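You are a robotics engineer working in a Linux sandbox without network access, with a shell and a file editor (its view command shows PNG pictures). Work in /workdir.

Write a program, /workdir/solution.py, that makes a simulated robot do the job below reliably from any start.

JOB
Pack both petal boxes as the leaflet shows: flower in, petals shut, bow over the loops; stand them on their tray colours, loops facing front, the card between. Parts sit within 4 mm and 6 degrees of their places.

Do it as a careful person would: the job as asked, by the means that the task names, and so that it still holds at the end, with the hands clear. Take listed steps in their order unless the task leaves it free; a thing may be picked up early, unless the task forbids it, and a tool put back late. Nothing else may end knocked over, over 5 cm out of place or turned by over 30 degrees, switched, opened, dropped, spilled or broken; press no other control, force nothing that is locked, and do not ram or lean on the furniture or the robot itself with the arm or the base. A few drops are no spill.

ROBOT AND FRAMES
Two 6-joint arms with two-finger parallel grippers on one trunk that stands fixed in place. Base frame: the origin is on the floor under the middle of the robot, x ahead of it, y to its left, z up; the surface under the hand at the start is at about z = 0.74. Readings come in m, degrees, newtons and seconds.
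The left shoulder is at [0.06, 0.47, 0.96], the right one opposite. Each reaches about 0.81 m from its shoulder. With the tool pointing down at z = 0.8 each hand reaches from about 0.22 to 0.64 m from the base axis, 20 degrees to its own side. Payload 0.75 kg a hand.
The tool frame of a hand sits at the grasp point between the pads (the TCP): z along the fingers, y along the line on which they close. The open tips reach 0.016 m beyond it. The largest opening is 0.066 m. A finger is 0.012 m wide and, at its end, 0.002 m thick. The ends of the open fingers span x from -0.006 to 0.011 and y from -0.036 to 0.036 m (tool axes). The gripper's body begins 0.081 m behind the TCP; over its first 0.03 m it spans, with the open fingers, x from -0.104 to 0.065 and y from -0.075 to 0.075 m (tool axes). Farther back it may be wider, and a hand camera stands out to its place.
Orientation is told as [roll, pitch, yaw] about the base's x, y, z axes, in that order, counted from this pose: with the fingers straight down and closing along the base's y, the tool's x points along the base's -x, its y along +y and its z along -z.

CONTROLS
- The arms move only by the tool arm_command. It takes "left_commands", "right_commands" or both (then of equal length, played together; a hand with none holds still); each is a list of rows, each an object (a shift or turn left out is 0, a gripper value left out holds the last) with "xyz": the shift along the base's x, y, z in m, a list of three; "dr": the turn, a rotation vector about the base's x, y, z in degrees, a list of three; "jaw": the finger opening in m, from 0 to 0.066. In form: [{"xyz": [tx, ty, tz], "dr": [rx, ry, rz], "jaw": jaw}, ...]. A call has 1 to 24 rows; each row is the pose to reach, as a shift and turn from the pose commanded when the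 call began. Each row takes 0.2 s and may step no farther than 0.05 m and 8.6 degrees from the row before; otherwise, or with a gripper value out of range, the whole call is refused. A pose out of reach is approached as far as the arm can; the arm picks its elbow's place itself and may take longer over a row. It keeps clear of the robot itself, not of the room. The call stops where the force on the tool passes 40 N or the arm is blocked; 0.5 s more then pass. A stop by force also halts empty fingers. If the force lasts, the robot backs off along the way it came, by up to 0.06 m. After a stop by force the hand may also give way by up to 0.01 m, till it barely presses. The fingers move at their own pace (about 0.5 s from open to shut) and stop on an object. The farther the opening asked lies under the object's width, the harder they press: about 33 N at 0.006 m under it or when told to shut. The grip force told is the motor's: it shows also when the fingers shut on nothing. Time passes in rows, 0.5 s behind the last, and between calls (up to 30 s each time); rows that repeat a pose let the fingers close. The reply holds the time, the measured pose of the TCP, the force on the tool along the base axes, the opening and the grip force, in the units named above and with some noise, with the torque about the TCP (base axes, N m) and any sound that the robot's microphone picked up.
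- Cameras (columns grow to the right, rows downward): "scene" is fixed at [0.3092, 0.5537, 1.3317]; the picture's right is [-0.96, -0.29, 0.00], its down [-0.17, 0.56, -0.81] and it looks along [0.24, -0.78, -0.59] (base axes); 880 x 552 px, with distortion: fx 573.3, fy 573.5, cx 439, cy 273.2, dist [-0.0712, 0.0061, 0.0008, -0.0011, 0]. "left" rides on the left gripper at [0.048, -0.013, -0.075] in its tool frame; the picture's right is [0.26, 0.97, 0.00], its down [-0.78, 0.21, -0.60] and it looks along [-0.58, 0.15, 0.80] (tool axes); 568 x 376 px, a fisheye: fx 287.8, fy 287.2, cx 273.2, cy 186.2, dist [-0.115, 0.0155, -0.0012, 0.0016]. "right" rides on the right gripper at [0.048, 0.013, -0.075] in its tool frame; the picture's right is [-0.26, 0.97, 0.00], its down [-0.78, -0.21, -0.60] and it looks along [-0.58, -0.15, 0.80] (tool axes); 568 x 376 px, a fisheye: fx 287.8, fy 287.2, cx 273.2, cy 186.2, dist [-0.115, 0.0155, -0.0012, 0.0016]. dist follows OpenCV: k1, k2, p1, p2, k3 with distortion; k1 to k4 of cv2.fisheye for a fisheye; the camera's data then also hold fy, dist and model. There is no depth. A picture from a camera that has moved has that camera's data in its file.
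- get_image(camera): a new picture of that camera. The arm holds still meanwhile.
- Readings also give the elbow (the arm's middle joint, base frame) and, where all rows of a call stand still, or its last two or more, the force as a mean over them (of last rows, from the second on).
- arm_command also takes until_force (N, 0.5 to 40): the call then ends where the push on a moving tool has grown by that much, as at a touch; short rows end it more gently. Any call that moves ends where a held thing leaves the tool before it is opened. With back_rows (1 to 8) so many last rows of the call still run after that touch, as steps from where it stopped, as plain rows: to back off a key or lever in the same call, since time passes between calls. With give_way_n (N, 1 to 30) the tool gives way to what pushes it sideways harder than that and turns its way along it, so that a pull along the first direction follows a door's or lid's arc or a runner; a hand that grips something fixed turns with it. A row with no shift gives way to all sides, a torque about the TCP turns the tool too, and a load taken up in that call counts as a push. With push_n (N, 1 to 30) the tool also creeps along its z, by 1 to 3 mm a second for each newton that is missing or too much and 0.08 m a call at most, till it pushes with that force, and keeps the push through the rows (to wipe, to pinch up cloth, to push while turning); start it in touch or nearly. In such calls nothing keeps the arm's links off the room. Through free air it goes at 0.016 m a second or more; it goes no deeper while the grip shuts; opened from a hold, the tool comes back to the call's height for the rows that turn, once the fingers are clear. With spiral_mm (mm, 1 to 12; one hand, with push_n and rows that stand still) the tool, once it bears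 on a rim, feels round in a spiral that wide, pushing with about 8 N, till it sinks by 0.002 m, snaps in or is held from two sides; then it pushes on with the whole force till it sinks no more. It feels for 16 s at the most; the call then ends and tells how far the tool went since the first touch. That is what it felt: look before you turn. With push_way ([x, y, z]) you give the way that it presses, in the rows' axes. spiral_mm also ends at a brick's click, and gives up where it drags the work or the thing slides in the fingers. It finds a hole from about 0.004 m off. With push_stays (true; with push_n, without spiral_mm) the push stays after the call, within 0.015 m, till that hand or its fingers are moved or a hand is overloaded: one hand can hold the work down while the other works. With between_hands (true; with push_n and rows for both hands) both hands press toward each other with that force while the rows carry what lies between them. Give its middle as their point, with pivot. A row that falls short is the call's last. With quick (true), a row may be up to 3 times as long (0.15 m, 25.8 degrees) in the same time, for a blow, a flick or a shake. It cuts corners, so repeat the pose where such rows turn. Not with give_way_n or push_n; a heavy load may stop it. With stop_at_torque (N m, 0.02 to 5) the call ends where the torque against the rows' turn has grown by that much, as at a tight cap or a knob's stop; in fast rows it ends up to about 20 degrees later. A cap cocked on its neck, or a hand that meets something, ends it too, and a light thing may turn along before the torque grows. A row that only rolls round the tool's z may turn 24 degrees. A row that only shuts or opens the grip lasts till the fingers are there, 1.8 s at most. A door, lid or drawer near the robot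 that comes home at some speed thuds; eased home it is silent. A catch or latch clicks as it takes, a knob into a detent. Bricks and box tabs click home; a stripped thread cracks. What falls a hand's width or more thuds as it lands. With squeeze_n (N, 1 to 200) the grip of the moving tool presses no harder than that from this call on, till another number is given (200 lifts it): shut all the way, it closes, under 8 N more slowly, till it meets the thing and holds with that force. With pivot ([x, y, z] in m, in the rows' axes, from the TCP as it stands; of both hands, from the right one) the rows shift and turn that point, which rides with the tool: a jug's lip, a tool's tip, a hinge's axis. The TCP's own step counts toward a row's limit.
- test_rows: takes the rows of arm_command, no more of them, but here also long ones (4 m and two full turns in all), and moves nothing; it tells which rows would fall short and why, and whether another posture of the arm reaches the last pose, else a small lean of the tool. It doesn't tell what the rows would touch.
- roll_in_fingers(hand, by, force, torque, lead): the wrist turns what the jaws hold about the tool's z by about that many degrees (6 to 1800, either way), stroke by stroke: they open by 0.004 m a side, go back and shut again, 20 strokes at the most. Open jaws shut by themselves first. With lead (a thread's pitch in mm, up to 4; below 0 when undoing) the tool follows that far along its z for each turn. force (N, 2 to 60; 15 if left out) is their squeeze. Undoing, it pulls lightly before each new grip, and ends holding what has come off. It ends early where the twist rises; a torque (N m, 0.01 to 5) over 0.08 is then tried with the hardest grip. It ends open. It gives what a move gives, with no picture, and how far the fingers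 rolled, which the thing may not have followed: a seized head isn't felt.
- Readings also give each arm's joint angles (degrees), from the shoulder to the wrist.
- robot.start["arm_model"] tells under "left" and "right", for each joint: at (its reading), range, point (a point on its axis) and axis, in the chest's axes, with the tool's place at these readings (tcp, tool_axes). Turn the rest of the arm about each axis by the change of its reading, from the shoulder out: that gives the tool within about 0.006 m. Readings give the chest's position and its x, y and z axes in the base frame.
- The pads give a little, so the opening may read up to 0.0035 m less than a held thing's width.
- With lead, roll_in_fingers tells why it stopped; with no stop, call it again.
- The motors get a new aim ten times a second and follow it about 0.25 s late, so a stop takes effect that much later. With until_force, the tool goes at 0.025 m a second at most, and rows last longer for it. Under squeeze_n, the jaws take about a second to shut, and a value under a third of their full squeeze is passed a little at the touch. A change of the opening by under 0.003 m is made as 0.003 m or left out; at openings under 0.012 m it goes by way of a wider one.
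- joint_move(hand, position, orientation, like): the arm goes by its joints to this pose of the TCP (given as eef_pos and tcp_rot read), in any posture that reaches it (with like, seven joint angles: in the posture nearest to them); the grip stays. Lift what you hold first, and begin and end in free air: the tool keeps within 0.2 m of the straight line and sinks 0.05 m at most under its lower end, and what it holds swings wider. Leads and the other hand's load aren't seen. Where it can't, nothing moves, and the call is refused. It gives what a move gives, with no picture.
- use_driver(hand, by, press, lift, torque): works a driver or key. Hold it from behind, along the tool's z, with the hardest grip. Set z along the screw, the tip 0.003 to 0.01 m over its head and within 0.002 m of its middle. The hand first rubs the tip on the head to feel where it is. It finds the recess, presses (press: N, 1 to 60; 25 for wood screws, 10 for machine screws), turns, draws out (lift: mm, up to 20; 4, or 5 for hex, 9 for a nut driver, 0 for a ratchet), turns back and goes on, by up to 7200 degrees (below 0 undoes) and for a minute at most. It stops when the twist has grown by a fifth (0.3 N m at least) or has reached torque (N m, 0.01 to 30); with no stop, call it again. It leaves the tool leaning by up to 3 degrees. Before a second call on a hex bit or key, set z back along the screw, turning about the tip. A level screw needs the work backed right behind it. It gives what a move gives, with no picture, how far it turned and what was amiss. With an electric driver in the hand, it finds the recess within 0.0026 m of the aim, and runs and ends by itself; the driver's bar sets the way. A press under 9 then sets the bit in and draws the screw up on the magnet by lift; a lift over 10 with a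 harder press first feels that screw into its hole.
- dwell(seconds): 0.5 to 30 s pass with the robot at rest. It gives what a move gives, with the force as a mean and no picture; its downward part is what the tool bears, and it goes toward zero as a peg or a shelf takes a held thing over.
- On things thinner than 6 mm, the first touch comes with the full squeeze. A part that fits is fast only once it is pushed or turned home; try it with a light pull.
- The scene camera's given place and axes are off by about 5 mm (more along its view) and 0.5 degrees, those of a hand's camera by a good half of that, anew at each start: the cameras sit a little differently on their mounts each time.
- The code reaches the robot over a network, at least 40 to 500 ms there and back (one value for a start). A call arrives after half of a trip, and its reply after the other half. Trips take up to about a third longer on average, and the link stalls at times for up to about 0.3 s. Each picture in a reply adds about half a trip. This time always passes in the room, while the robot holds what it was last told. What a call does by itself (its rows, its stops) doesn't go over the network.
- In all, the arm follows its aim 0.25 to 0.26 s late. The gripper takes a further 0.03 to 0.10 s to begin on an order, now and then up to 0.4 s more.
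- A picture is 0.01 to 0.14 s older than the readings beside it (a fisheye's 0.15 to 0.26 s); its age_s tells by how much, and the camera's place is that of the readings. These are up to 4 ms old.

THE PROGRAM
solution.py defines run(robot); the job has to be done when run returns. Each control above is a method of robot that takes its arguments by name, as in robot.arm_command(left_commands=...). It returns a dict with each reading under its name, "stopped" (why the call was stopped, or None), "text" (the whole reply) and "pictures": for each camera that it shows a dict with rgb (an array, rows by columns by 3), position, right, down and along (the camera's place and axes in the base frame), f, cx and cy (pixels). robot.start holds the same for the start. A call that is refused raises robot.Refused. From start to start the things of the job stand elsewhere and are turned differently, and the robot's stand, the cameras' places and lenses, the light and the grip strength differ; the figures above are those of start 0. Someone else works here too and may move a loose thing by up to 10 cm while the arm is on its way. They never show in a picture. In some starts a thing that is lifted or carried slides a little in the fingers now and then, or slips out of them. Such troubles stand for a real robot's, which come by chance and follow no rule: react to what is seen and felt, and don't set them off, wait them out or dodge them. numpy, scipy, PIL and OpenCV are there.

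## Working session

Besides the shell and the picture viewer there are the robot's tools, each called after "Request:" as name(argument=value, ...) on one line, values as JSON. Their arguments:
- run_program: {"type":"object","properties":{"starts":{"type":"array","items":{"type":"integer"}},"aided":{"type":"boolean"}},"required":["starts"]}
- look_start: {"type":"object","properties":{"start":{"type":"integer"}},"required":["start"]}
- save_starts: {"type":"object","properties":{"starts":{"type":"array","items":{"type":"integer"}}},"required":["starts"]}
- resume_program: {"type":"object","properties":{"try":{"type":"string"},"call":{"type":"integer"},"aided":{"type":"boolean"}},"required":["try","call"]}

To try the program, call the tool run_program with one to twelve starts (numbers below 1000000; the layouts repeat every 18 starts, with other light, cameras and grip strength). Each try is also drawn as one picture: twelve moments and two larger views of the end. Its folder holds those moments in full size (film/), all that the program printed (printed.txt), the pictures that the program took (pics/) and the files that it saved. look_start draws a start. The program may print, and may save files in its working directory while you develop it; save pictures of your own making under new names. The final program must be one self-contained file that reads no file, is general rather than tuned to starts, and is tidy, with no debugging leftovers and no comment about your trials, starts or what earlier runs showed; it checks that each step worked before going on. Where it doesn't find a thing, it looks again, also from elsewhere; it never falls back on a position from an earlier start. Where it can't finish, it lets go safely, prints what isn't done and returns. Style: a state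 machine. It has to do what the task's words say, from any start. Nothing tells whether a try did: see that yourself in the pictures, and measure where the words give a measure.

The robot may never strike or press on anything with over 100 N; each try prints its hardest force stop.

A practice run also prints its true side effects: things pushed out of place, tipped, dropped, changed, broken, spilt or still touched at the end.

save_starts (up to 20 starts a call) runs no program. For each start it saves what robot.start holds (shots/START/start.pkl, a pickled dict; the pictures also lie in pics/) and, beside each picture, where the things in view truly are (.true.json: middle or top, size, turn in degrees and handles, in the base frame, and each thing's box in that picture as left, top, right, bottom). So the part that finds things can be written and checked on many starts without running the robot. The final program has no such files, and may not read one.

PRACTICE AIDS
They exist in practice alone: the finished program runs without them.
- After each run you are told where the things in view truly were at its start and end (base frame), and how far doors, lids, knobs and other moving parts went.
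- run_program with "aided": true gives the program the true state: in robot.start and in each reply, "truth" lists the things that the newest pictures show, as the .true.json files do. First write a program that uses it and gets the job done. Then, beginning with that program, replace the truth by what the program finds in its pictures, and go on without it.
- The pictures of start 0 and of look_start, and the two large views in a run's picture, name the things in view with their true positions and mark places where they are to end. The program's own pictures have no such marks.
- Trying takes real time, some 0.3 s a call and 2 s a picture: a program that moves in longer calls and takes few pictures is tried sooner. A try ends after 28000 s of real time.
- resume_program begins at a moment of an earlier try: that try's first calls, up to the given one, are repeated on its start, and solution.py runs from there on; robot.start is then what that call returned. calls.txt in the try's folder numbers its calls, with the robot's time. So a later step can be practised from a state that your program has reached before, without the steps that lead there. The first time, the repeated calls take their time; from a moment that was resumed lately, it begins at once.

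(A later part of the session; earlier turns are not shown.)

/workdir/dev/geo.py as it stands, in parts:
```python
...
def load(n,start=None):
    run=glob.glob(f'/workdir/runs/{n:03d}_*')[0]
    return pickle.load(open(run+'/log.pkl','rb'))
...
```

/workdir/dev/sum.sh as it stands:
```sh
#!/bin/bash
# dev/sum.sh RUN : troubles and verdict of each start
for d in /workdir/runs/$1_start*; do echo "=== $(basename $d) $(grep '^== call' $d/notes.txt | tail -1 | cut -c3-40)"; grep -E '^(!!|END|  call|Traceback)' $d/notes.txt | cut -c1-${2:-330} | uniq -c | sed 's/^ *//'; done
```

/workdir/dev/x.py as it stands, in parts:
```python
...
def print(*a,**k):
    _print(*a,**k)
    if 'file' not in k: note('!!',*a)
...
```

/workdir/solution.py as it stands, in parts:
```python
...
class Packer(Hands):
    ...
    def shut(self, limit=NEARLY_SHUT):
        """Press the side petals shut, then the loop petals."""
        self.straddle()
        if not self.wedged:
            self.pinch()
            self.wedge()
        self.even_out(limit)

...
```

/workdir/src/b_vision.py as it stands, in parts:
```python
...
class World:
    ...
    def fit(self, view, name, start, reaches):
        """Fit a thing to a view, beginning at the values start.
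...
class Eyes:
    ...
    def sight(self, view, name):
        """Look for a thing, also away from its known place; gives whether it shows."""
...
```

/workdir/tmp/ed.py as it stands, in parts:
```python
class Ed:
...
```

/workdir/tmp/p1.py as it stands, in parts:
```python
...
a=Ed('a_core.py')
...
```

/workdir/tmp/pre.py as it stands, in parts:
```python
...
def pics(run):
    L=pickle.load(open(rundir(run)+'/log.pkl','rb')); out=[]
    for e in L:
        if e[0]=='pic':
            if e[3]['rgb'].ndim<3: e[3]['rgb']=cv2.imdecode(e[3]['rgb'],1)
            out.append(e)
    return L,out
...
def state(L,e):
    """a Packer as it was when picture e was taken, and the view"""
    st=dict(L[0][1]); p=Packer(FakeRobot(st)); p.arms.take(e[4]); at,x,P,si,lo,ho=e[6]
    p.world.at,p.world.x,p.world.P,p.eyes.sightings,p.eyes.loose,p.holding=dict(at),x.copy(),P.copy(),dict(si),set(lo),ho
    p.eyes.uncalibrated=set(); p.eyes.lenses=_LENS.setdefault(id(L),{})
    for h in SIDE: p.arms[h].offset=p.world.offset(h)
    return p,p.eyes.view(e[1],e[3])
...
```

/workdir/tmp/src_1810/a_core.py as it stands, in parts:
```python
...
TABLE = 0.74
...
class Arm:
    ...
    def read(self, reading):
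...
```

```bash
cd /workdir; dev/sum.sh 090 300; cat runs/090_*/notes.txt | grep NEAR | python3 -c "
import sys,collections
d=collections.defaultdict(list)
for l in sys.stdin:
    w=l.split(); d[w[-6] if w[-6] in('box','bow') else w[1]].append((float(w[-4]),float(w[-2]),w[-1]))
for k,v in d.items(): print(k,len(v),sorted(v)[:6])
"; grep -v "fit [0-4][0-9] \|fit [0-9] " runs/090_start321/notes.txt | sed -n '/SET_OUT pink -> FLOWER/,/-> BOW/p' | cut -c1-210
```

```text
=== 090_start311  call 449 t 711 real 961 FINISH  -> EN
1 END tray [0.329, -0.002] -90 | g [0, -1] z6 yaw 4 tilt 0 [-0.0, 4.7, -0.0, 5.2] fl [-1, 1] z16 t0 bow [0, -1] z64 y0 t4 | p [0, 0] z6 yaw -4 tilt 0 [-0.0, 5.0, -0.0, 4.8] fl [-1, 0] z11 t0 bow [0, -1] z64 y0 t4 | card [0, 0] z31 y2 t0
=== 090_start312  call 457 t 675 real 938 FINISH  -> EN
1 END tray [0.336, 0.002] -90 | g [0, 0] z6 yaw 4 tilt 0 [-0.0, 4.9, -0.0, 4.8] fl [0, 1] z16 t0 bow [0, -1] z64 y0 t3 | p [0, -1] z6 yaw -4 tilt 0 [-0.0, 4.6, -0.0, 5.1] fl [-1, 0] z11 t0 bow [0, -1] z64 y0 t3 | card [0, 0] z31 y1 t0
=== 090_start313  call 403 t 613 real 853 FINISH  -> EN
1 END tray [0.338, -0.001] -90 | g [0, -1] z6 yaw 4 tilt 0 [-0.0, 4.7, -0.0, 5.0] fl [2, 1] z16 t0 bow [0, 1] z64 y0 t4 | p [0, 1] z6 yaw -4 tilt 0 [-0.0, 5.4, -0.0, 4.5] fl [1, 0] z11 t0 bow [0, -1] z64 y1 t4 | card [1, 0] z31 y2 t0
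=== 090_start314  call 464 t 851 real 1039 FINISH  -> E
1 END tray [0.332, -0.002] -90 | g [0, 0] z6 yaw 4 tilt 0 [-0.0, 5.3, -0.0, 4.5] fl [0, 0] z16 t0 bow [0, -1] z64 y0 t4 | p [0, 1] z6 yaw -4 tilt 0 [-0.0, 4.9, -0.0, 4.9] fl [0, 0] z11 t0 bow [0, 1] z64 y0 t4 | card [0, 0] z31 y1 t0
=== 090_start315  call 452 t 665 real 963 FINISH  -> EN
1 !! FETCH_TRAY: the tray is no longer before the fingers
1 END tray [0.339, -0.003] -89 | g [0, 1] z6 yaw 4 tilt 0 [-0.0, 4.9, -0.0, 4.8] fl [0, 0] z16 t0 bow [0, 1] z64 y0 t4 | p [0, 0] z6 yaw -4 tilt 0 [-0.0, 5.2, -0.0, 4.6] fl [-2, 0] z11 t0 bow [-1, -1] z64 y0 t4 | card [-1, 0] z31 y1 t0
=== 090_start316  call 487 t 750 real 1068 FINISH  -> E
1 END tray [0.336, -0.006] -90 | g [0, 0] z6 yaw 4 tilt 0 [-0.0, 5.0, -0.0, 5.3] fl [1, 0] z16 t0 bow [0, -2] z64 y0 t4 | p [0, 0] z6 yaw -4 tilt 0 [-0.0, 4.4, -0.0, 5.3] fl [0, -1] z11 t0 bow [0, -1] z64 y0 t4 | card [1, 0] z31 y1 t0
=== 090_start317  call 524 t 824 real 1088 FINISH  -> E
1 END tray [0.336, -0.004] 90 | g [0, 1] z6 yaw -4 tilt 0 [-0.0, 5.1, -0.0, 4.7] fl [0, 0] z16 t0 bow [0, -2] z64 y0 t4 | p [0, 0] z6 yaw 4 tilt 0 [-0.0, 5.4, -0.0, 4.8] fl [-1, 0] z11 t0 bow [0, 1] z64 y0 t1 | card [0, 0] z31 y1 t0
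=== 090_start318  call 453 t 677 real 947 FINISH  -> EN
1 END tray [0.337, -0.007] -91 | g [0, 0] z6 yaw 4 tilt 0 [-0.0, 4.8, -0.0, 5.5] fl [0, 0] z16 t0 bow [0, -1] z64 y0 t4 | p [0, 0] z6 yaw -4 tilt 0 [-0.0, 5.1, -0.0, 4.7] fl [-3, -1] z11 t0 bow [0, 1] z64 y0 t4 | card [-1, 0] z31 y1 t0
=== 090_start319  call 434 t 673 real 960 FINISH  -> EN
1 END tray [0.336, -0.009] -91 | g [0, -1] z6 yaw 4 tilt 0 [-0.0, 4.7, -0.0, 5.2] fl [0, 1] z16 t0 bow [0, 1] z64 y0 t4 | p [0, 0] z6 yaw -4 tilt 0 [-0.0, 4.8, -0.0, 5.0] fl [0, 0] z11 t0 bow [0, 1] z64 y0 t4 | card [0, 0] z31 y1 t0
=== 090_start320  call 457 t 737 real 1008 FINISH  -> E
1 !! CLEAR: the peony is no longer before the fingers
1 END tray [0.337, -0.003] -90 | g [0, 0] z6 yaw 4 tilt 0 [-0.0, 4.7, -0.0, 5.1] fl [1, 1] z16 t0 bow [0, -1] z64 y0 t4 | p [0, 0] z6 yaw -4 tilt 0 [-0.0, 5.6, -0.0, 5.0] fl [-2, -2] z11 t0 bow [0, -1] z64 y0 t4 | card [0, 0] z31 y1 t0
=== 090_start321  call 583 t 991 real 1219 FINISH  -> E
1   call 235 stopped stopped in row 5 (right hand): the held thing left the tool; the commanded pose is now the measured one {'stopped in row 5 (right hand)': 'the held thing left the tool; the commanded pose is now the measured one'}
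1 !! FLOWER: a move was stopped: stopped in row 5 (right hand): the held thing left the tool; the commanded pose is now the measured one
1 !! FLOWER: the grip on the peony is 42 mm wide
1 END tray [0.346, 0.001] -96 | g [0, 1] z6 yaw 4 tilt 0 [-0.0, 5.2, -0.0, 4.6] fl [0, 0] z16 t0 bow [0, -1] z64 y0 t4 | p [-1, 0] z6 yaw -4 tilt 0 [-0.0, 5.0, -0.0, 4.8] fl [0, -1] z11 t0 bow [0, -2] z64 y0 t4 | card [0, 0] z31 y1 t0
=== 090_start322  call 488 t 746 real 990 FINISH  -> EN
1 !! BOW: the second bow is no longer before the fingers
1 END tray [0.333, -0.001] -88 | g [0, 1] z6 yaw 4 tilt 0 [-0.0, 5.3, -0.0, 4.6] fl [-1, 1] z16 t0 bow [0, 1] z64 y0 t4 | p [0, 0] z6 yaw -4 tilt 0 [-0.0, 4.9, -0.0, 5.2] fl [0, -1] z11 t0 bow [0, -1] z64 y0 t4 | card [0, 0] z31 y1 t0
box 50 [(0.76, 0.71, 'False'), (0.8, 0.69, 'False'), (0.83, 0.68, 'False'), (0.88, 0.65, 'False'), (0.92, 0.55, 'False'), (0.95, 0.6, 'False')]
tray 13 [(0.0, 0.88, 'True'), (0.92, 0.96, 'False'), (0.95, 0.88, 'False'), (1.0, 0.8, 'False'), (1.0, 0.8, 'False'), (1.0, 0.85, 'False')]
rose 16 [(0.94, 1.0, 'False'), (0.97, 1.0, 'False'), (0.97, 1.0, 'False'), (1.0, 1.0, 'False'), (1.0, 1.0, 'False'), (1.0, 1.0, 'False')]
peony 17 [(0.0, 1.0, 'True'), (0.76, 0.96, 'False'), (0.91, 0.92, 'False'), (0.92, 1.0, 'False'), (0.96, 0.89, 'False'), (0.96, 0.96, 'False')]
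bow 35 [(0.0, 1.0, 'True'), (0.87, 0.93, 'False'), (0.88, 0.94, 'False'), (0.89, 0.94, 'False'), (0.9, 0.93, 'False'), (0.9, 0.95, 'False')]
card 12 [(0.92, 1.0, 'False'), (0.93, 1.0, 'False'), (0.95, 1.0, 'False'), (0.95, 1.0, 'False'), (0.95, 1.0, 'False'), (0.95, 1.0, 'False')]
== call 226 t 415 real 497 SET_OUT pink -> FLOWER
  c229 r peony: fit 97 sight 100 sur 0 [ 447.2 -292.1  739.6    0.     0.     0. ] true [ 443 -294  750] yaw -14.0 tilt 0.0 
  c232 r peony: fit 100 sight 92 sur 0 [ 447.2 -292.2  739.6    0.     0.     0. ] true [ 443 -294  750] yaw -14.0 tilt 0.0 
  NEAR peony fit 1.00 sight 0.92 False
  call 235 stopped stopped in row 5 (right hand): the held thing left the tool; the commanded pose is now the measured one {'stopped in row 5 (right hand)': 'the held thing left the tool; the commanded pose is 
!! FLOWER: a move was stopped: stopped in row 5 (right hand): the held thing left the tool; the commanded pose is now the measured one
== call 235 t 432 real 514 FLOWER pink -> RECOVER
== call 245 t 446 real 528 RECOVER  -> SURVEY
== call 249 t 452 real 538 SURVEY  -> CLEAR
== call 249 t 452 real 538 CLEAR  -> FETCH_TRAY
== call 249 t 452 real 538 FETCH_TRAY  -> FLOWER
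  c253 r peony: fit 100 sight 100 sur 1 [ 450.  -298.1  737.    -0.1    0.     0. ] true [ 445 -298  750] yaw -11.0 tilt 0.0 
  c256 r peony: fit 92 sight 100 sur 0 [ 449.9 -298.   737.    -0.1    0.     0. ] true [ 445 -298  750] yaw -11.0 tilt 0.0 
  NEAR peony fit 0.92 sight 1.00 False
!! FLOWER: the grip on the peony is 42 mm wide
== call 259 t 474 real 561 FLOWER pink -> RECOVER
== call 267 t 488 real 575 RECOVER  -> SURVEY
== call 268 t 488 real 577 SURVEY  -> CLEAR
== call 268 t 488 real 577 CLEAR  -> FETCH_TRAY
== call 268 t 488 real 577 FETCH_TRAY  -> FLOWER
  c271 r peony: fit 100 sight 100 sur 0 [ 450.  -298.   737.    -0.1    0.     0. ] true [ 445 -298  750] yaw -11.0 tilt 0.0 
  c274 r peony: fit 100 sight 100 sur 0 [ 450.  -297.8  737.2   -0.1    0.     0. ] true [ 445 -298  750] yaw -11.0 tilt 0.0 
  NEAR peony fit 1.00 sight 1.00 False
  c280 r pink box: fit 98 sight 60 sur 2 [334.4 -88.9 757.4  83.3   0.3   0.9  62.9  73.4  61.7  70.6] true [332 -88 756] yaw -97.0 tilt 1.0 [61.8, 69.5, 61.5, 72.8]
  c280 r peony: fit 92 sight 92 sur 0 [ -4.4  -0.2 -19.8  -0.    0.   -0.1] true [327 -82 814] yaw -8.0 tilt 1.0 
  c291 r pink box: fit 97 sight 86 sur 0 [334.3 -88.8 757.3  83.3   0.2   1.1  62.7  73.   62.2  70. ] true [333 -88 756] yaw -97.0 tilt 1.0 [61.7, 68.8, 61.3, 72.7]
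  c291 r peony: fit 100 sight 100 sur 0 [333.9 -90.8 757.4   0.2  -0.3   0.2] true [332 -90 767] yaw -39.0 tilt 1.0 
  c294 r peony: fit 100 sight 100 sur 0 [334.1 -90.9 757.3   0.2  -0.3   0.2] true [332 -90 767] yaw -39.0 tilt 1.0 
  c301 r pink box: fit 96 sight 60 sur 5 [334.9 -88.8 757.1  83.3   0.1   1.2  60.7  70.   54.9  66.9] true [332 -88 756] yaw -97.0 tilt 1.0 [54.3, 64.5, 58.0, 67.0]
  c301 r peony: fit 90 sight 81 sur 0 [ -4.4  -0.  -18.   -0.    0.    0.5] true [331 -87 793] yaw -40.0 tilt 1.0 
  c311 r pink box: fit 94 sight 87 sur 1 [334.6 -88.9 757.   83.3   0.2   1.1  58.6  68.9  54.5  65.7] true [332 -88 756] yaw -97.0 tilt 1.0 [54.3, 64.4, 57.4, 66.9]
  c311 r peony: fit 100 sight 100 sur 0 [334.5 -88.5 759.3   0.4  -0.    0. ] true [333 -88 766] yaw -70.0 tilt 1.0 
== call 311 t 551 real 647 FLOWER pink -> SINK
  c314 r pink box: fit 99 sight 98 sur 0 [334.8 -89.  756.9  83.4   0.2   1.1  58.3  67.2  54.7  64.6] true [332 -88 756] yaw -97.0 tilt 1.0 [54.3, 64.4, 57.4, 66.9]
  c322 r pink box: fit 100 sight 94 sur 3 [335.9 -89.4 755.7  83.6  -0.    0.   57.5  65.2  61.4  63.3] true [334 -89 755] yaw -97.0 tilt 0.0 [60.6, 63.3, 61.1, 66.1]
  c322 r pink box: fit 99 sight 96 sur 2 [335.9 -89.4 756.1  83.7   0.2  -0.1  66.4  65.9  61.9  63.7] true [334 -89 755] yaw -97.0 tilt 0.0 [60.6, 63.3, 61.1, 66.1]
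  c322 r pink box: fit 51 sight 98 sur 2 [336.1 -89.4 752.2  83.4  -8.2   0.9  24.4  17.9  70.2  13.4] true [334 -89 755] yaw -97.0 tilt 0.0 [60.6, 63.3, 61.1, 66.1]
  c330 r pink box: fit 77 sight 99 sur 4 [335.9 -89.6 746.9  84.1  -0.3  -0.   15.3  28.2  13.4  17.3] true [334 -88 750] yaw -97.0 tilt 1.0 [23.4, 16.0, 14.3, 27.2]
  c330 r pink box: fit 93 sight 99 sur 1 [335.9 -89.5 749.1  83.9  -0.4   0.1  15.   27.4  23.4  17. ] true [334 -88 750] yaw -97.0 tilt 1.0 [23.4, 16.0, 14.3, 27.2]
  c330 r pink box: fit 61 sight 100 sur 6 [335.4 -90.6 751.3  84.   -7.1   1.   11.5  26.1  44.4  17.1] true [334 -88 750] yaw -97.0 tilt 1.0 [23.4, 16.0, 14.3, 27.2]
  c330 r pink box: fit 78 sight 97 sur 4 [336.1 -87.9 752.5  83.7   6.3  -0.6  58.   25.8  18.4  16.3] true [334 -88 750] yaw -97.0 tilt 1.0 [23.4, 16.0, 14.3, 27.2]
  c330 r pink box: fit 50 sight 98 sur 2 [334.9 -89.2 751.6  83.3   0.4   7.2  14.4  57.8  16.7  12.6] true [334 -88 750] yaw -97.0 tilt 1.0 [23.4, 16.0, 14.3, 27.2]
== call 330 t 586 real 682 SINK pink -> SHUT
  c333 r pink box: fit 94 sight 99 sur 0 [336.1 -89.8 749.2  83.6  -0.5   0.1  15.2  27.8  23.5  17. ] true [334 -88 750] yaw -97.0 tilt 1.0 [23.4, 16.0, 14.3, 27.2]
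  c336 l green box: fit 91 sight 88 sur 1 [354.8  89.2 749.  -96.4   0.   -0.4  15.   29.   18.3  12.5] true [354  90 749] yaw 83.0 tilt 0.0 [18.0, 12.6, 14.5, 28.0]
  G c350 t620 g [5.2 5.6] true [0.7, 5.3, 1.0, 5.9] yaw 87.0 -92.5 tray [0.345, 0.001] -97.0 hand [356.4  92.8 785.1] card 0 fl [-1.  0.]
  G c352 t622 p [5.7 6. ] true [1.0, 6.3, 1.7, 5.9] yaw -100.0 79.4 tray [0.345, 0.001] -97.0 hand [335.3 -93.5 785.4] card 0 fl [1. 1.]
== call 353 t 625 real 738 SHUT  -> BOW
```

```bash
cd /workdir && cat > tmp/q2.py <<'E'
import pickle,glob,re,numpy as np
np.set_printoptions(precision=1,suppress=True,linewidth=200)
rows=[];end=[]
for d in sorted(glob.glob('runs/08[169]_*')+glob.glob('runs/090_*')):
    marks=[(int(m[1]),m[2],m[3]) for m in re.finditer(r'== call (\d+) t \d+ real \d+ (\w+) (\w*) -> (?!RECOVER)',open(d+'/notes.txt').read())]
    L=pickle.load(open(d+'/log.pkl','rb'))
    for c,f in (('green','yellow wax rose'),('pink','purple wax peony')):
        seq={}
        for e in L:
            if e[0]=='move':
                T={t['name']:t for t in e[1].get('truth',[])}
                if f in T and c+' favour box' in T:
                    b=T[c+' favour box']; a=np.radians(b['yaw']); o=(np.subtract(T[f]['centre'],b['centre'])[:2]*1e3)
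                    seq[e[4]]=np.array([o[0]*np.cos(a)+o[1]*np.sin(a),-o[0]*np.sin(a)+o[1]*np.cos(a)])
        def at(st,col=None):
            ns=[n for n,s,k in marks if s==st and (col is None or k==col)]
            if not ns: return np.array([np.nan]*2)
            near=[k for k in seq if ns[-1]-4<=k<=ns[-1]+2]
            return np.mean([seq[k] for k in near],0) if near else np.array([np.nan]*2)
        r=np.r_[at('FLOWER',c),at('SINK',c),at('SHUT'),at('STAND'),at('TIGHTEN')]
        rows.append(r)
        if np.nanmax(np.r_[0,np.hypot(r[::2],r[1::2])])>2.2: print(d[5:],c,r)
R=np.array(rows); n=np.hypot(R[:,::2],R[:,1::2])
print(len(R),'rms by stage',np.sqrt(np.nanmean(R**2,0)).round(2)); print('max',np.nanmax(n,0)); print('green',np.sqrt(np.nanmean(R[::2]**2,0)),'pink',np.sqrt(np.nanmean(R[1::2]**2,0)))
E
python3 tmp/q2.py 2>&1 | grep -v Warn
```

```text
081_start211 pink [-2.  -0.  -1.  -0.  -1.9 -1.2 -1.8 -2.2 -1.8 -2.2]
081_start214 green [1.  1.  1.  1.  1.1 1.9 1.1 1.9 1.1 0.9]
081_start217 green [ 2.   0.   2.   0.8  2.  -0.1  2.   0.9  nan  nan]
086_start216 pink [ 1.  -2.   1.  -2.   0.1 -2.   1.1 -1.9  0.1 -3. ]
086_start235 green [-0.   2.   1.   2.   1.1  1.9  nan  nan  nan  nan]
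086_start235 pink [ 2.  -1.   1.  -1.   2.   0.1  nan  nan  nan  nan]
086_start248 green [0.  2.  0.  2.  0.2 3.  1.2 2.9 1.1 1.9]
086_start249 green [-0.9 -2.  -1.8 -1.1 -2.1 -1.9 -1.1 -1.9 -1.1 -0.9]
089_start299 green [ 1.   1.   2.  -0.   0.9  1.1  1.9  1.2  0.9  1.1]
089_start302 green [-0.   1.  -0.   2.   0.1  1.   1.1  1.9  0.1  2. ]
089_start306 pink [ 1.  -1.   2.  -2.   2.  -0.9  3.  -0.8  2.1 -1.9]
089_start310 green [-1.   3.  -1.   2.   0.1  2.  -0.8  3.  -0.8  2.1]
090_start313 green [-0.   1.  -0.   1.  -0.9  1.1  0.1  1.  -0.9  2.1]
090_start318 pink [ 0.  -2.   1.1 -3.   1.3 -2.9  1.3 -2.9  1.3 -2.9]
090_start320 pink [ 0.  -1.   2.1 -3.   2.3 -2.8  1.3 -2.9  2.1 -1.9]
090_start322 green [ 2.   1.   2.   1.   1.  -0.1  1.1  0.9  1.1  0.9]
96 rms by stage [0.8 0.9 0.8 0.9 0.8 1.  0.9 1.1 0.8 1.1]
max [3.2 3.6 3.6 3.2 3.2]
green [0.9 0.9 0.9 0.9 0.8 1.  0.9 1.1 0.8 1. ] pink [0.8 0.8 0.8 1.  0.9 0.9 0.9 1.1 0.8 1.2]
```

```bash
cd /workdir && for d in runs/0[5-9]*_start*; do [ -f $d/notes.txt ] && grep -H '^!!' $d/notes.txt; done | sed 's/runs\///; s/\/notes.txt//; s/; the commanded.*//; s/stopped in row [0-9]*//' | awk -F':!! ' '{print $2" @"$1}' | sed 's/\(green\|pink\|first\|second\) //g' | sort | awk -F' @' '{c[$1]++; r[$1]=r[$1]" "$2} END{for(k in c) print c[k],k,"|",substr(r[k],length(r[k])-44)}' | sort -rn | cut -c1-170; ls -d runs/0[5-9]*_start* | wc -l
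```

```text
10 CLEAR: the box is not where it was | art216 081_start216 081_start216 081_start216
9 STAND: injected drop | art141 063_start141 063_start141 063_start141
9 SINK: the box does not show on the tray | art264 087_start264 087_start264 087_start264
8 SURVEY: not found: card | art167 077_start199 089_start300 089_start306
7 SET_OUT: the box is not where it was | art215 081_start215 081_start215 081_start215
6 CARD: no grip takes the card where it is to go | art118 067_start172 067_start172 067_start172
6 BOW: the grip on the bow is 0 mm wide | art193 089_start299 089_start303 089_start309
5 SHUT: the box does not show on the tray | art148 064_start148 064_start148 064_start148
5 FETCH_TRAY: the tray is not where it was slid | t1006 070_start1006 077_start200 089_start306
4 TIGHTEN: the petals do not stay shut | art117 050_start117 050_start119 050_start123
4 STAND: a move was stopped:  (left hand): the force on the tool changed by as much as was asked | art141 059_start141 059_start141 061_start141
4 SEAT: the right arm cannot follow a path | art141 062_start141 062_start141 062_start141
4 FLOWER: a move was stopped:  (right hand): the held thing left the tool | art120 052_start112 081_start207 090_start321
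3 RESHUT: the box does not show on the tray |  050_start118 050_start120 050_start120
3 FLOWER: the grip on the rose is 0 mm wide |  052_start114 064_start147 077_start201
3 CARD: the card is not where it was |  058_start118 077_start207 077_start207
2 STAND: the left hand's grip on its box is 38 mm wide |  061_start141 061_start141
2 STAND: the box does not show on the tray |  050_start118 050_start118
2 STAND: a move was stopped:  (right hand): the held thing left the tool |  059_start141 059_start141
2 RECOVER: the bow has slipped out of the fingers |  050_start118 067_start172
2 FLOWER: a move was stopped:  (left hand): the held thing left the tool |  068_start189 077_start207
2 CLEAR: the grip on the peony is 0 mm wide |  077_start206 081_start200
2 CLEAR: the grip on the bow is 0 mm wide |  068_start183 068_start188
2 CLEAR: the box is not where it was put |  077_start198 081_start212
2 CLEAR: the bow cannot be carried to its goal |  089_start304 089_start305
2 BOW: a move was stopped:  (left hand): the held thing left the tool |  050_start118 067_start172
1 STAND: the gaps between the petals do not show |  064_start149
1 STAND: a move was stopped:  (left hand): the held thing left the tool |  077_start201
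1 SINK: the box does not sink into its pocket |  086_start264
1 SINK: the box does not show in its pocket |  064_start157
1 SINK: a move was stopped: left hand out of reach, approached as far as the arm can |  073_start1006
1 SHUT: a move was stopped:  (left hand): the force on the tool changed by as much as was asked |  077_start207
1 SET_OUT: the box is not on its pocket |  081_start215
1 RESHUT: the petals do not stay shut |  050_start120
1 RECOVER: the left arm cannot follow a path |  073_start1006
1 FLOWER: the rose is not where it was |  077_start201
1 FLOWER: the peony is not where it was |  086_start248
1 FLOWER: the grip on the peony is 53 mm wide |  077_start206
1 FLOWER: the grip on the peony is 48 mm wide |  081_start207
1 FLOWER: the grip on the peony is 42 mm wide |  090_start321
1 FLOWER: the grip on the peony is 0 mm wide |  081_start207
1 FETCH_TRAY: the tray is no longer before the fingers |  090_start315
1 FETCH_TRAY: in the tray's way: box |  077_start208
1 CLEAR: the peony is no longer before the fingers |  090_start320
1 CLEAR: the grip on the box is 4 mm wide |  058_start116
1 CARD: the card does not go into its slot |  077_start207
1 CARD: the card cannot be carried to its goal |  058_start118
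1 BOW: the bow is not where it was |  050_start120
1 BOW: the bow is no longer before the fingers |  090_start322
157
```

```bash
cd /workdir && python3 - <<'E'
exec(open('/workdir/tmp/ed.py').read()); e=Ed('b_vision.py')
e('''    def spread(self, name):
''','''    def keep_above(self, name, height):
        """Raise a thing to this height, along the line of sight on which its place is uncertain."""
        i = self.at[name][2]
        self.x = self.x + self.P[:, i] / self.P[i, i] * max(0, height - self.x[i])

    def spread(self, name):
''')
e('''        self.world.x, self.world.P = fit.x, fit.P
''','''        self.world.x, self.world.P = fit.x, fit.P
        if name in self.fallen:
            self.world.keep_above(name, TABLE)
''')
E
python3 - <<'E'
exec(open('/workdir/tmp/pre.py').read())
for r,cs in (('90:321',range(245,275)),('81:207',range(150,330))):
  L,P=pics(r)
  for e in P:
    c=int(e[2].split()[0][1:])
    if c in cs and ('look' in e[2] or 'survey' in e[2]):
        p,v=state(L,e)
        if p.world.spread('peony')[2]<0.0004 and p.eyes.sightings['peony']: continue
        p.eyes.fallen={'peony'}; b=p.world['peony'].copy(); ok=p.eyes.sight(v,'peony'); print(r,e[1],e[2],np.round(b[:3]*1e3,1),ok,np.round(p.world['peony'][:3]*1e3,1),np.round(p.world.spread('peony')[:3]*1e3,1),e[5]['purple wax peony']['centre'],e[5]['purple wax peony']['tilt'])
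E
grep -B3 -A3 "grip on the peony is 48" runs/081_start207/notes.txt | cut -c1-160;  grep -B3 -A3 "grip on the peony is 53" runs/077_start206/notes.txt | cut -c1-160
```

```text
90:321 scene c246 survey [ 446.3 -293.   800.3] True [ 449.4 -293.3  740. ] [ 2.8 16.1  9.7] [0.445, -0.298, 0.75] 0
90:321 left c249 survey [ 450.3 -300.2  735.7] True [ 449.3 -293.5  740. ] [ 2.3 10.4  6.3] [0.445, -0.298, 0.75] 0
90:321 right c253 look [ 451.1 -304.4  733.2] True [ 449.4 -294.9  740. ] [1.6 2.5 1.7] [0.445, -0.298, 0.75] 0
90:321 scene c268 survey [ 450.  -298.1  737. ] True [ 449.3 -294.4  740. ] [1.4 2.5 1.6] [0.445, -0.298, 0.75] 0
90:321 right c271 look [ 450.  -298.2  736.9] True [ 449.4 -294.9  740. ] [1.4 2.  1.3] [0.445, -0.298, 0.75] 0
81:207 scene c161 survey [ 400.  -393.2  739.8] True [ 447.5 -420.2  740. ] [ 4.2  3.9 11.6] [0.442, -0.426, 0.75] 0
81:207 scene c179 survey [ 447.9 -420.1  812.9] True [ 445.  -423.3  740. ] [ 4.1  3.9 11.6] [0.439, -0.428, 0.75] 0
81:207 left c182 survey [ 445.9 -424.3  736.6] False [ 445.9 -424.3  736.6] [ 4.1  3.9 11.6] [0.439, -0.428, 0.75] 0
81:207 left c185 survey [ 446.  -424.3  736.6] False [ 446.  -424.3  736.6] [ 4.2  3.9 11.6] [0.439, -0.428, 0.75] 0
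81:207 left c188 survey [ 445.9 -424.3  736.6] False [ 445.9 -424.3  736.6] [ 4.2  4.  11.6] [0.439, -0.428, 0.75] 0
81:207 left c191 survey [ 445.9 -424.3  736.6] False [ 445.9 -424.3  736.6] [ 4.2  4.  11.6] [0.439, -0.428, 0.75] 0
81:207 right c195 survey [ 445.9 -424.3  736.6] True [ 444.8 -423.4  740. ] [3.  2.7 6.3] [0.439, -0.428, 0.75] 0
81:207 right c198 look [ 446.3 -425.   735.2] True [ 444.8 -422.9  740. ] [2.  1.7 2.3] [0.439, -0.428, 0.75] 0
81:207 scene c211 survey [ 446.4 -424.4  736. ] True [ 445.6 -423.6  740. ] [1.8 1.5 2.2] [0.44, -0.43, 0.75] 0
81:207 right c214 look [ 447.1 -424.9  735.7] True [ 445.8 -423.7  740. ] [1.8 1.4 2. ] [0.44, -0.43, 0.75] 0
81:207 right c231 look [336.6 -89.7 760.7] True [335.1 -89.7 760.6] [1.8 1.7 1. ] [0.331, -0.094, 0.767] 0
81:207 right c234 look [335.  -89.8 760.6] True [334.8 -89.9 760.5] [1.6 1.6 1. ] [0.331, -0.094, 0.767] 0
81:207 right c249 look [336.6 -89.7 759.9] True [336.5 -89.7 759.9] [1.7 1.8 1. ] [0.331, -0.094, 0.767] 0
81:207 left c288 look [336.3 -89.9 759.8] False [336.3 -89.9 759.8] [1.6 1.6 1. ] [0.33, -0.095, 0.757] 0
81:207 left c307 look [336.3 -89.9 759.8] False [336.3 -89.9 759.8] [1.6 1.6 1. ] [0.33, -0.095, 0.757] 0
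81:207 right c311 look [336.3 -89.9 759.8] False [336.3 -89.9 759.8] [1.6 1.6 1. ] [0.33, -0.095, 0.757] 0
== call 195 t 328 real 423 CLEAR  -> FETCH_TRAY
== call 195 t 328 real 423 FETCH_TRAY  -> FLOWER
  c198 r peony: fit 100 sight 100 sur 1 [ 446.4 -424.4  736.     0.4    0.     0. ] true [ 439 -428  750] yaw -139.0 tilt 0.0 
!! FLOWER: the grip on the peony is 48 mm wide
== call 202 t 344 real 440 FLOWER pink -> RECOVER
== call 210 t 354 real 452 RECOVER  -> SURVEY
== call 211 t 354 real 454 SURVEY  -> CLEAR
  c235 r tray: fit 0 sight 38 sur 0 [332.3  -0.1 740.1 -91.2  -0.1   0. ] true [332   0 749] yaw -91.0 tilt 0.0 
== call 235 t 429 real 480 SET_OUT pink -> FLOWER
  c238 r peony: fit 96 sight 96 sur 0 [ 399.7 -250.7  739.9    0.     0.     0. ] true [ 401 -251  750] yaw 55.0 tilt 0.0 
!! FLOWER: the grip on the peony is 53 mm wide
== call 242 t 447 real 496 FLOWER pink -> RECOVER
== call 248 t 458 real 504 RECOVER  -> SURVEY
== call 249 t 458 real 506 SURVEY  -> CLEAR
```

```bash
cd /workdir && ./mk.sh && awk 'length>120{print FILENAME": "FNR}' solution.py; python3 - <<'E'
import ast,re,collections
src=open('/workdir/solution.py').read(); t=ast.parse(src)
defs=[n.name for n in ast.walk(t) if isinstance(n,(ast.FunctionDef,ast.ClassDef))]
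defs+=[x.id for n in t.body if isinstance(n,ast.Assign) for tg in n.targets for x in ast.walk(tg) if isinstance(x,ast.Name)]
defs+=[a.asname or a.name for n in t.body if isinstance(n,(ast.Import,ast.ImportFrom)) for a in n.names]
print('unused',[d for d in defs if len(re.findall(r'\b'+d+r'\b',src))<2 and not d.startswith('__')])
attrs=collections.Counter(n.attr for n in ast.walk(t) if isinstance(n,ast.Attribute) and isinstance(n.ctx,ast.Load))
print('unread attrs',{n.attr for n in ast.walk(t) if isinstance(n,ast.Attribute) and isinstance(n.ctx,ast.Store) and not attrs[n.attr]})
for f in ast.walk(t):
    if isinstance(f,ast.FunctionDef):
        st={n.id for n in ast.walk(f) if isinstance(n,ast.Name) and isinstance(n.ctx,ast.Store)}|{a.arg for a in f.args.args}
        ld={n.id for n in ast.walk(f) if isinstance(n,ast.Name) and isinstance(n.ctx,ast.Load)}
        if st-ld-{'_','self'}: print(f.name,st-ld-{'_','self'})
print(len(src.splitlines()),re.findall(r'open\(|truth|pickle|print\(',src))
E
sed -n 1,300p src/b_vision.py
```

```text
unused []
unread attrs {'force'}
2385 ['print(', 'print(', 'print(']
# ---------------------------------------------------------------- pictures

# Colours as (log red/green, log blue/green), counted from those of the table's wood.
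HUES = {"wood": (0, 0), "green": (-0.36, 0.17), "pink": (0.01, 0.39), "green felt": (-0.65, 0),
        "pink felt": (0.5, 0.57), "peony": (0, 0.77), "rose": (-0.12, -0.3), "bow": (-1.0, -0.28),
        "grey": (-0.18, 0.3), "brass": (0.14, -0.36)}
FRINGE = {"bow": ("green felt",)}       # what a colour turns into where it blurs with the wood
IN_FRONT = {"box": ("bow", "rose", "peony"), "tray": ("green", "pink", "grey")}      # colours that may hide a thing
HUE_INDEX = {name: i for i, name in enumerate(HUES)}
HAND_CAMERA = {
    "left": (np.array([0.0481, -0.0127, -0.0748]),
             squared([[0.2561, -0.7755, -0.5771], [0.9667, 0.2056, 0.1527], [0, -0.5969, 0.8023]])),
    "right": (np.array([0.0481, 0.0127, -0.0748]),
              squared([[-0.2561, -0.7755, -0.5771], [0.9667, -0.2056, -0.1527], [0, -0.5969, 0.8023]]))}


def sample(image, uv):
    uv = np.clip(uv, -100, 5000).astype(np.float32)
    return cv2.remap(image, uv[..., 0], uv[..., 1], cv2.INTER_LINEAR, borderMode=cv2.BORDER_CONSTANT, borderValue=0)


def solid(mask, size=3):
    """A mask without its specks and thin fringes."""
    return cv2.morphologyEx(mask.astype(np.uint8), cv2.MORPH_OPEN, np.ones((size, size), np.uint8)) > 0


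class Lens:
    def __init__(self, picture):
        self.fisheye = picture["model"] == "fisheye"
        self.f = np.array([picture["f"], picture["fy"]])
        self.centre = np.array([picture["cx"], picture["cy"]])
        self.dist = picture["dist"]
        height, width = picture["rgb"].shape[:2]
        self.grid = self.rays(np.stack(np.meshgrid(np.arange(width), np.arange(height)), -1)).astype(np.float32)

    def _spread(self, t):
        d, t2 = self.dist, t * t
        return 1 + t2 * (d[0] + t2 * (d[1] + t2 * (d[2] + t2 * d[3])))

    def _warp(self, x, y):
        d, r2 = self.dist, x * x + y * y
        k = 1 + r2 * (d[0] + r2 * (d[1] + r2 * d[4]))
        return np.stack([x * k + 2 * d[2] * x * y + d[3] * (r2 + 2 * x * x),
                         y * k + d[2] * (r2 + 2 * y * y) + 2 * d[3] * x * y], -1)

    def project(self, points, pose):
        X = (points - pose[0]) @ pose[1]
        if self.fisheye:
            r = np.hypot(X[..., 0], X[..., 1]) + 1e-12
            t = np.arctan2(r, X[..., 2])
            return X[..., :2] * (t * self._spread(t) / r)[..., None] * self.f + self.centre
        flat = np.clip(X[..., :2] / np.maximum(X[..., 2:], 1e-3), -1.5, 1.5)
        return self._warp(flat[..., 0], flat[..., 1]) * self.f + self.centre

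    def rays(self, uv):
        seen = (np.asarray(uv, float) - self.centre) / self.f
        if self.fisheye:
            t = bent = np.linalg.norm(seen, axis=-1, keepdims=True) + 1e-12
            for _ in range(12):
                t = bent / self._spread(t)
            return np.concatenate([seen / bent * np.sin(t), np.cos(t)], -1)
        flat = seen
        for _ in range(8):
            flat = flat + seen - self._warp(flat[..., 0], flat[..., 1])
        rays = np.concatenate([flat, np.ones_like(flat[..., :1])], -1)
        return rays / np.linalg.norm(rays, axis=-1, keepdims=True)


def on_level(pose, rays, z=TABLE):
    """Where the rays of a camera meet a level plane."""
    d = rays @ pose[1].T
    return pose[0] + d * ((z - pose[0][2]) / np.minimum(d[..., 2], -1e-3))[..., None]


class View:
    """A picture whose pixels are sorted by colour."""

    def __init__(self, camera, picture, lens, arm=None, wood=None):
        self.camera, self.lens = camera, lens
        self.q, self.width = (arm.q, arm.width) if arm else (None, None)
        axes = np.transpose([picture[key] for key in ("right", "down", "along")])
        self.told = np.array(picture["position"]), squared(axes)
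        self.rgb = cv2.GaussianBlur(picture["rgb"].astype(np.float32), (0, 0), 0.7)
        log = np.log(self.rgb + 4)
        colour = np.stack([log[..., 0] - log[..., 1], log[..., 2] - log[..., 1], log[..., 1]], -1)
        X, few = on_level(self.told, lens.grid[::4, ::4]), colour[::4, ::4]
        table = ((X[..., 0] > 0.22) & (X[..., 0] < 0.68) & (np.abs(X[..., 1]) < 0.6) & (few[..., 2] > 4)
                 & (few[..., 0] > 0.08) & (few[..., 1] < -0.24) & (few[..., 1] > -0.55))
        self.wood = np.median(few[table], 0) if table.sum() > 300 or wood is None else wood
        self.hue, self.light = colour[..., :2] - self.wood[:2], colour[..., 2] - self.wood[2]
        glare = self.rgb[:, :, None] > 248      # an overexposed channel gives only a bound
        miss = self.hue[:, :, None] - np.float32(list(HUES.values()))
        excused = np.where(miss > 0, glare[..., 1:2], glare[..., ::2])
        self.kind = (np.where(excused, 0.25 * miss, miss) ** 2).sum(-1).argmin(-1)
        self.white = self.shows("grey") & (self.light > 0)
        self.dark = solid((self.light < -0.62) & self.shows("grey", "pink", "green")
                          | (self.light < -1.2) & ~self.shows("bow", "peony") | (self.light < -2))
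        self.in_hand = False        # whether places are told in the hand's own frame, with z up along the fingers

    def shows(self, *names):
        return np.isin(self.kind, [HUE_INDEX[name] for name in names])

    def hide_fingers(self, pose):
        """The fingers mirror the wood's colour."""
        image = np.zeros(self.dark.shape, np.uint8)
        for side in (-1, 1):
            corners = self.lens.project((FINGER + [0, self.width / 2, 0]) * [1, side, 1], pose)
            cv2.fillConvexPoly(image, cv2.convexHull(np.round(corners).astype(np.int32)), 1)
        self.dark |= (image > 0) & self.shows("wood", "brass")

    def grooves(self):
        return cv2.morphologyEx(self.light.astype(np.float32), cv2.MORPH_BLACKHAT, np.ones((13, 13), np.uint8)) > 0.55

    def mask(self, *names):
        return self.grooves() if names == ("slot",) else self.shows(*names) & ~self.dark

    def mask_about(self, colour, quads, pose):
        """The mask in which to seek a shape's outline; it takes in the white where light has bleached a box."""
        mask = self.mask(colour, *FRINGE.get(colour, ()))
        if colour in POCKET_AT:
            inside = self.draw(quads, pose) > 0
            if np.count_nonzero(self.white & inside) > 0.06 * np.count_nonzero(mask & inside):
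                return mask | self.white
        return mask

    def refine(self, points, normals):
        """Move edge points to where the colour is halfway between its two sides."""
        colours = sample(self.rgb, points[:, None] + normals[:, None] * np.linspace(-2.5, 2.5, 11)[:, None])
        change = colours[:, :1] - colours[:, -1:]
        share = np.clip(((colours - colours[:, -1:]) * change).sum(-1) / ((change * change).sum(-1) + 1e-6), 0, 1)
        return points + normals * ((share[:, 1:] + share[:, :-1]).sum(1) / 4 - 2.5)[:, None]

    def normals(self, points, tangents, pose):
        uv = self.lens.project(points, pose)
        along = self.lens.project(points + 0.01 * tangents, pose) - uv
        return uv, along[:, ::-1] * [1, -1] / (np.linalg.norm(along, axis=1, keepdims=True) + 1e-12)

    def draw(self, quads, pose, zoom=1):
        image = np.zeros(np.multiply(self.dark.shape, zoom), np.uint8)
        for quad in np.round((self.lens.project(quads, pose) * zoom + (zoom - 1) / 2) * 8).astype(np.int32):
            cv2.fillConvexPoly(image, quad, 255, 8, 3)
        return image

    def match(self, shape, pose, mask, reach, hidden, lowest):
        """Pair the outline of a shape, above the lowest height, with edges of the mask up to reach pixels away.

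        Gives the indices of the shape's points, the edge points, the normals, the number of points in sight
        and the number of points on the outline.
        """
        quads, points, tangents = shape
        uv, n = self.normals(points, tangents, pose)
        beside = uv[:, None] + n[:, None] * np.array([-2.2, -0.9, 0.9, 2.2])[:, None]
        filled = sample(self.draw(quads, pose, 2), beside * 2 + 0.5) > 128
        outward, inward = (filled == [1, 1, 0, 0]).all(1), (filled == [0, 0, 1, 1]).all(1)
        n[inward] *= -1
        index = np.nonzero((outward | inward) & (points[:, 2] > lowest))[0]
        if not len(index):
            return index, uv[:0], n[:0], 0, 0
        uv, n, k = uv[index], n[index], np.arange(-reach - 3, reach + 4.0)
        line = uv[:, None] + n[:, None] * k[:, None]
        inside = sample(mask.astype(np.float32), line)
        clear = sample((~hidden).astype(np.float32), line)
        span = len(k) - 6
        clear = np.min([clear[:, i:i + span] for i in range(7)], 0) > 0.7
        step = clear * sum(inside[:, i:i + span] - inside[:, i + 4:i + 4 + span] for i in range(3)) / 3
        best = (step - 0.3 * np.abs(k[3:-3]) / reach).argmax(1)
        good = step[np.arange(len(best)), best] > 0.6
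        edge = self.refine(uv + n * k[3:-3][best][:, None], n)
        return index[good], edge[good], n[good], int((good | clear[:, reach]).sum()), len(index)


# ---------------------------------------------------------------- shapes: (quads, edge points, their tangents)

def strip(a, b, across=0):
    """The surface between two polylines."""
    a, b = np.asarray(a, float), np.asarray(b, float)
    points = [(a[:-1] + a[1:]) / 2, (b[:-1] + b[1:]) / 2] + [a + (b - a) * (i + 0.5) / across for i in range(across)]
    tangents = [a[1:] - a[:-1], b[1:] - b[:-1]] + [b - a] * across
    return np.stack([a[:-1], a[1:], b[1:], b[:-1]], 1), np.vstack(points), np.vstack(tangents)


def joined(shapes):
    return tuple(np.concatenate(part) for part in zip(*shapes))


def placed(shape, p, R):
    return shape[0] @ R.T + p, shape[1] @ R.T + p, shape[2] @ R.T


def outline(corners, per_side):
    corners = np.asarray(corners, float)
    t = np.linspace(0, len(corners), len(corners) * per_side + 1)
    return np.stack([np.interp(t, np.arange(len(corners) + 1), np.append(c, c[0])) for c in corners.T], 1)


def rectangle(half_x, half_y, z, per_side=6):
    return outline([[half_x, half_y, z], [-half_x, half_y, z], [-half_x, -half_y, z], [half_x, -half_y, z]], per_side)


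def panel(corners, per_side=10):
    ring = outline(corners, per_side)
    return np.array([corners], float), (ring[1:] + ring[:-1]) / 2, ring[1:] - ring[:-1]


def block(half_x, half_y, low, high, per_side=10):
    a, b = rectangle(half_x, half_y, low, per_side), rectangle(half_x, half_y, high, per_side)
    uprights = strip(a[::per_side], b[::per_side], per_side // 2)
    return np.vstack([uprights[0], b[None, :-1:per_side]]), *joined([uprights, strip(a, b)])[1:]


CIRCLE = np.array([[np.cos(t), np.sin(t), 0] for t in np.linspace(0, 2 * np.pi, 25)])


def round_shape(*profile):
    """A solid of revolution from (radius, height) in mm."""
    rings = [(CIRCLE * radius + UP * z) / 1000 for radius, z in profile]
    return joined([strip(a, b) for a, b in zip(rings, rings[1:])])


def petal_edge(height, knots, inward, half_width):
    """The edge of a shut petal from its profile in mm; x runs inward from the crease and z up."""
    t = np.linspace(0, 1, 17)
    return np.c_[CubicSpline(knots, inward)(t), PchipInterpolator(knots, half_width)(t), t * height] / 1000


CREASE, FLAT = np.array([0.028, 0, 0.0007]), 72.0      # FLAT: the petals' angle in an unfolded box
SIDE_EDGE = petal_edge(51.8, [0, 0.15, 0.3, 0.45, 0.6, 0.75, 0.88, 0.96, 1], [0, 0, 0.3, 1, 2.6, 5.5, 9.9, 14, 16.7],
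                       [26.6, 26.1, 25.7, 24.8, 23.3, 20.1, 15.4, 9.7, 5.5])
LOOP_EDGE = petal_edge(62.9, [0, 0.15, 0.3, 0.45, 0.6, 0.75, 0.88, 1], [0, -0.8, -0.5, 0.8, 4, 10, 18.4, 28.9],
                       [26.5, 26.5, 26.1, 24.7, 21.5, 16, 9.6, 4])
CARDBOARD = 0.2, 0.55       # what a petal's thickness hides of its angle, on the far side of a box and on the near one
RING = np.array([0.0265, 0, 0.0701])
SIDE_PETAL = strip(SIDE_EDGE, SIDE_EDGE * [1, -1, 1], 5)
LOOP_PETAL = joined([strip(LOOP_EDGE, LOOP_EDGE * [1, -1, 1], 5),
                     strip(RING + CIRCLE[:, ::-1] * 0.0139, RING + CIRCLE[:, ::-1] * 0.0073)])
BOX_FLOOR = (rectangle(0.028, 0.028, 0.0007, 1)[None, :4], np.zeros((0, 3)), np.zeros((0, 3)))


def petal_frame(k, angle):
    """Origin and axes of a petal in its box; petals 0 and 2, on the box's x, carry the loops."""
    return Rz(90 * k) @ CREASE, Rz(90 * k) @ Ry(angle) @ np.diag([-1.0, 1, 1])


def box_shape(angles):
    petals = [placed(SIDE_PETAL if k % 2 else LOOP_PETAL, *petal_frame(k, angles[k])) for k in range(4)]
    return joined(petals + [BOX_FLOOR])


def bow_shape():
    """The bow's collar runs along its y."""
    parts = [block(0.00825, 0.0205, 0, 0.012, 6)]
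    out = (1 - CIRCLE[::2, :1]) / 2
    rise = UP * (0.0065 + 0.0058 * CIRCLE[::2, 1:2] * (0.55 + 0.75 * out))
    near, far = (np.array(a) + out * (np.array(b) - a) + rise
                 for a, b in (([0.009, 0.002, 0], [0.0265, 0.009, 0]), ([0.0055, 0.008, 0], [0.0195, 0.0205, 0])))
    parts += [strip(near * [i, j, 1], far * [i, j, 1], 3) for i in (-1, 1) for j in (-1, 1)]
    knots = [strip(CIRCLE[::3] * 0.0038 + [x, 0, 0.006], np.tile([x, 0, 0.006], (9, 1))) for x in (-0.008, 0.008)]
    return placed(joined(parts + knots), 0, 1.02 * np.eye(3))      # blur makes it look a little larger


def card_shape(sunk):
    """As much of the card as stands above this height."""
    corners = np.array([[0.035, 0, sunk], [0.035, 0, 0.05], [-0.035, 0, 0.05], [-0.035, 0, sunk], [0.035, 0, sunk]])
    front, back = corners + [0, 0.0005, 0], corners - [0, 0.0005, 0]
    return joined([panel(front[:4], 24), panel(back[:4], 24), strip(front, back)])


def hollow(x, half, floor, rim, eye):
    """As much of the floor of a hollow in the tray as shows from the eye."""
    eye, half = eye - [x, 0, 0], np.array(half)
    seen = eye[:2] + (np.array([-half, half]) - eye[:2]) * (eye[2] - floor) / (eye[2] - rim)
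    (x0, y0), (x1, y1) = np.clip(seen, -half, half)
    return panel([[x + a, b, floor] for a, b in ((x0, y0), (x1, y0), (x1, y1), (x0, y1))])


POCKET_AT = {"green": -0.09, "pink": 0.09}      # along the tray's x
POCKET_HALF, POCKET_FLOOR, POCKET_RIM, TRAY_TOP = 0.0297, 0.006, 0.0165, 0.018
TRAY_HALF = 0.1325, 0.041
TRAY, HOLDER = block(*TRAY_HALF, 0, TRAY_TOP), block(0.05, 0.03, 0, 0.02)
SLOT = panel([[0.036 * i, 0.0015 * j, POCKET_RIM] for i, j in ((1, 1), (-1, 1), (-1, -1), (1, -1))])
BOW = bow_shape()
FLOWERS = {"rose": round_shape((10, 1), (16, 7), (18.6, 15), (17, 23), (10, 29), (0, 30)),
           "peony": round_shape((12.3, 1), (18, 7), (16.4, 13), (9.2, 19), (0, 21.5))}

ROUGH = {"flower": 0.0015}      # by how much a kind of thing differs from its shape


def frame(values):
    """Place and axes of a thing; its values begin with x, y, z, yaw and its lean about the base's x and y."""
    return values[:3], turn([values[4], values[5], 0]) @ Rz(values[3])


def values_of(p, R):
    axis = np.cross(UP, R[:, 2])
    lean = axis / (np.linalg.norm(axis) + 1e-12) * np.degrees(np.arccos(np.clip(R[2, 2], -1, 1)))
    return np.r_[p, heading(turn(-lean) @ R[:, 0]), lean[:2]]


def kind_of(name):
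    return "flower" if name in FLOWERS else name.split()[-1]
```

```bash
cd /workdir && python3 - <<'E'
exec(open('/workdir/tmp/ed.py').read()); e=Ed('a_core.py')
e('''        self.force = np.array(reading[hand + "_wrist_force"])
''','')
e('''from collections import Counter, namedtuple
''','''"""Packs two petal boxes and stands them on their tray, with the card between them.

The tray is slid to where both hands reach it. Each box gets its flower while it rests on its pocket; pressed down, the
pocket's rim raises its petals, and the pocket's walls keep them shut. The bows then go over the loops, the boxes are
turned to face front and the card is set into its slot. The state machine at the end of the file gives the order.
"""
from collections import Counter, namedtuple
''')
e=Ed('e_run.py')
e('''        self.amiss = (Trouble, robot.Refused, np.linalg.LinAlgError)
''','''        self.amiss = Trouble, robot.Refused, ValueError, IndexError     # the last two: a fit or path has no solution
''')
E
grep -n "\.force" src/*.py dev/x.py; ./mk.sh && awk 'length>120{print FILENAME": "FNR}' solution.py; python3 -c "
import runpy; m=runpy.run_path('/workdir/solution.py'); print(m['run'])"; rm -rf tmp/src_1900; cp -r src tmp/src_1900; md5sum solution.py
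```

```text
<function run at 0x7efc01132200>
b7df8764d2457ecb4997878997cabef1  solution.py
```

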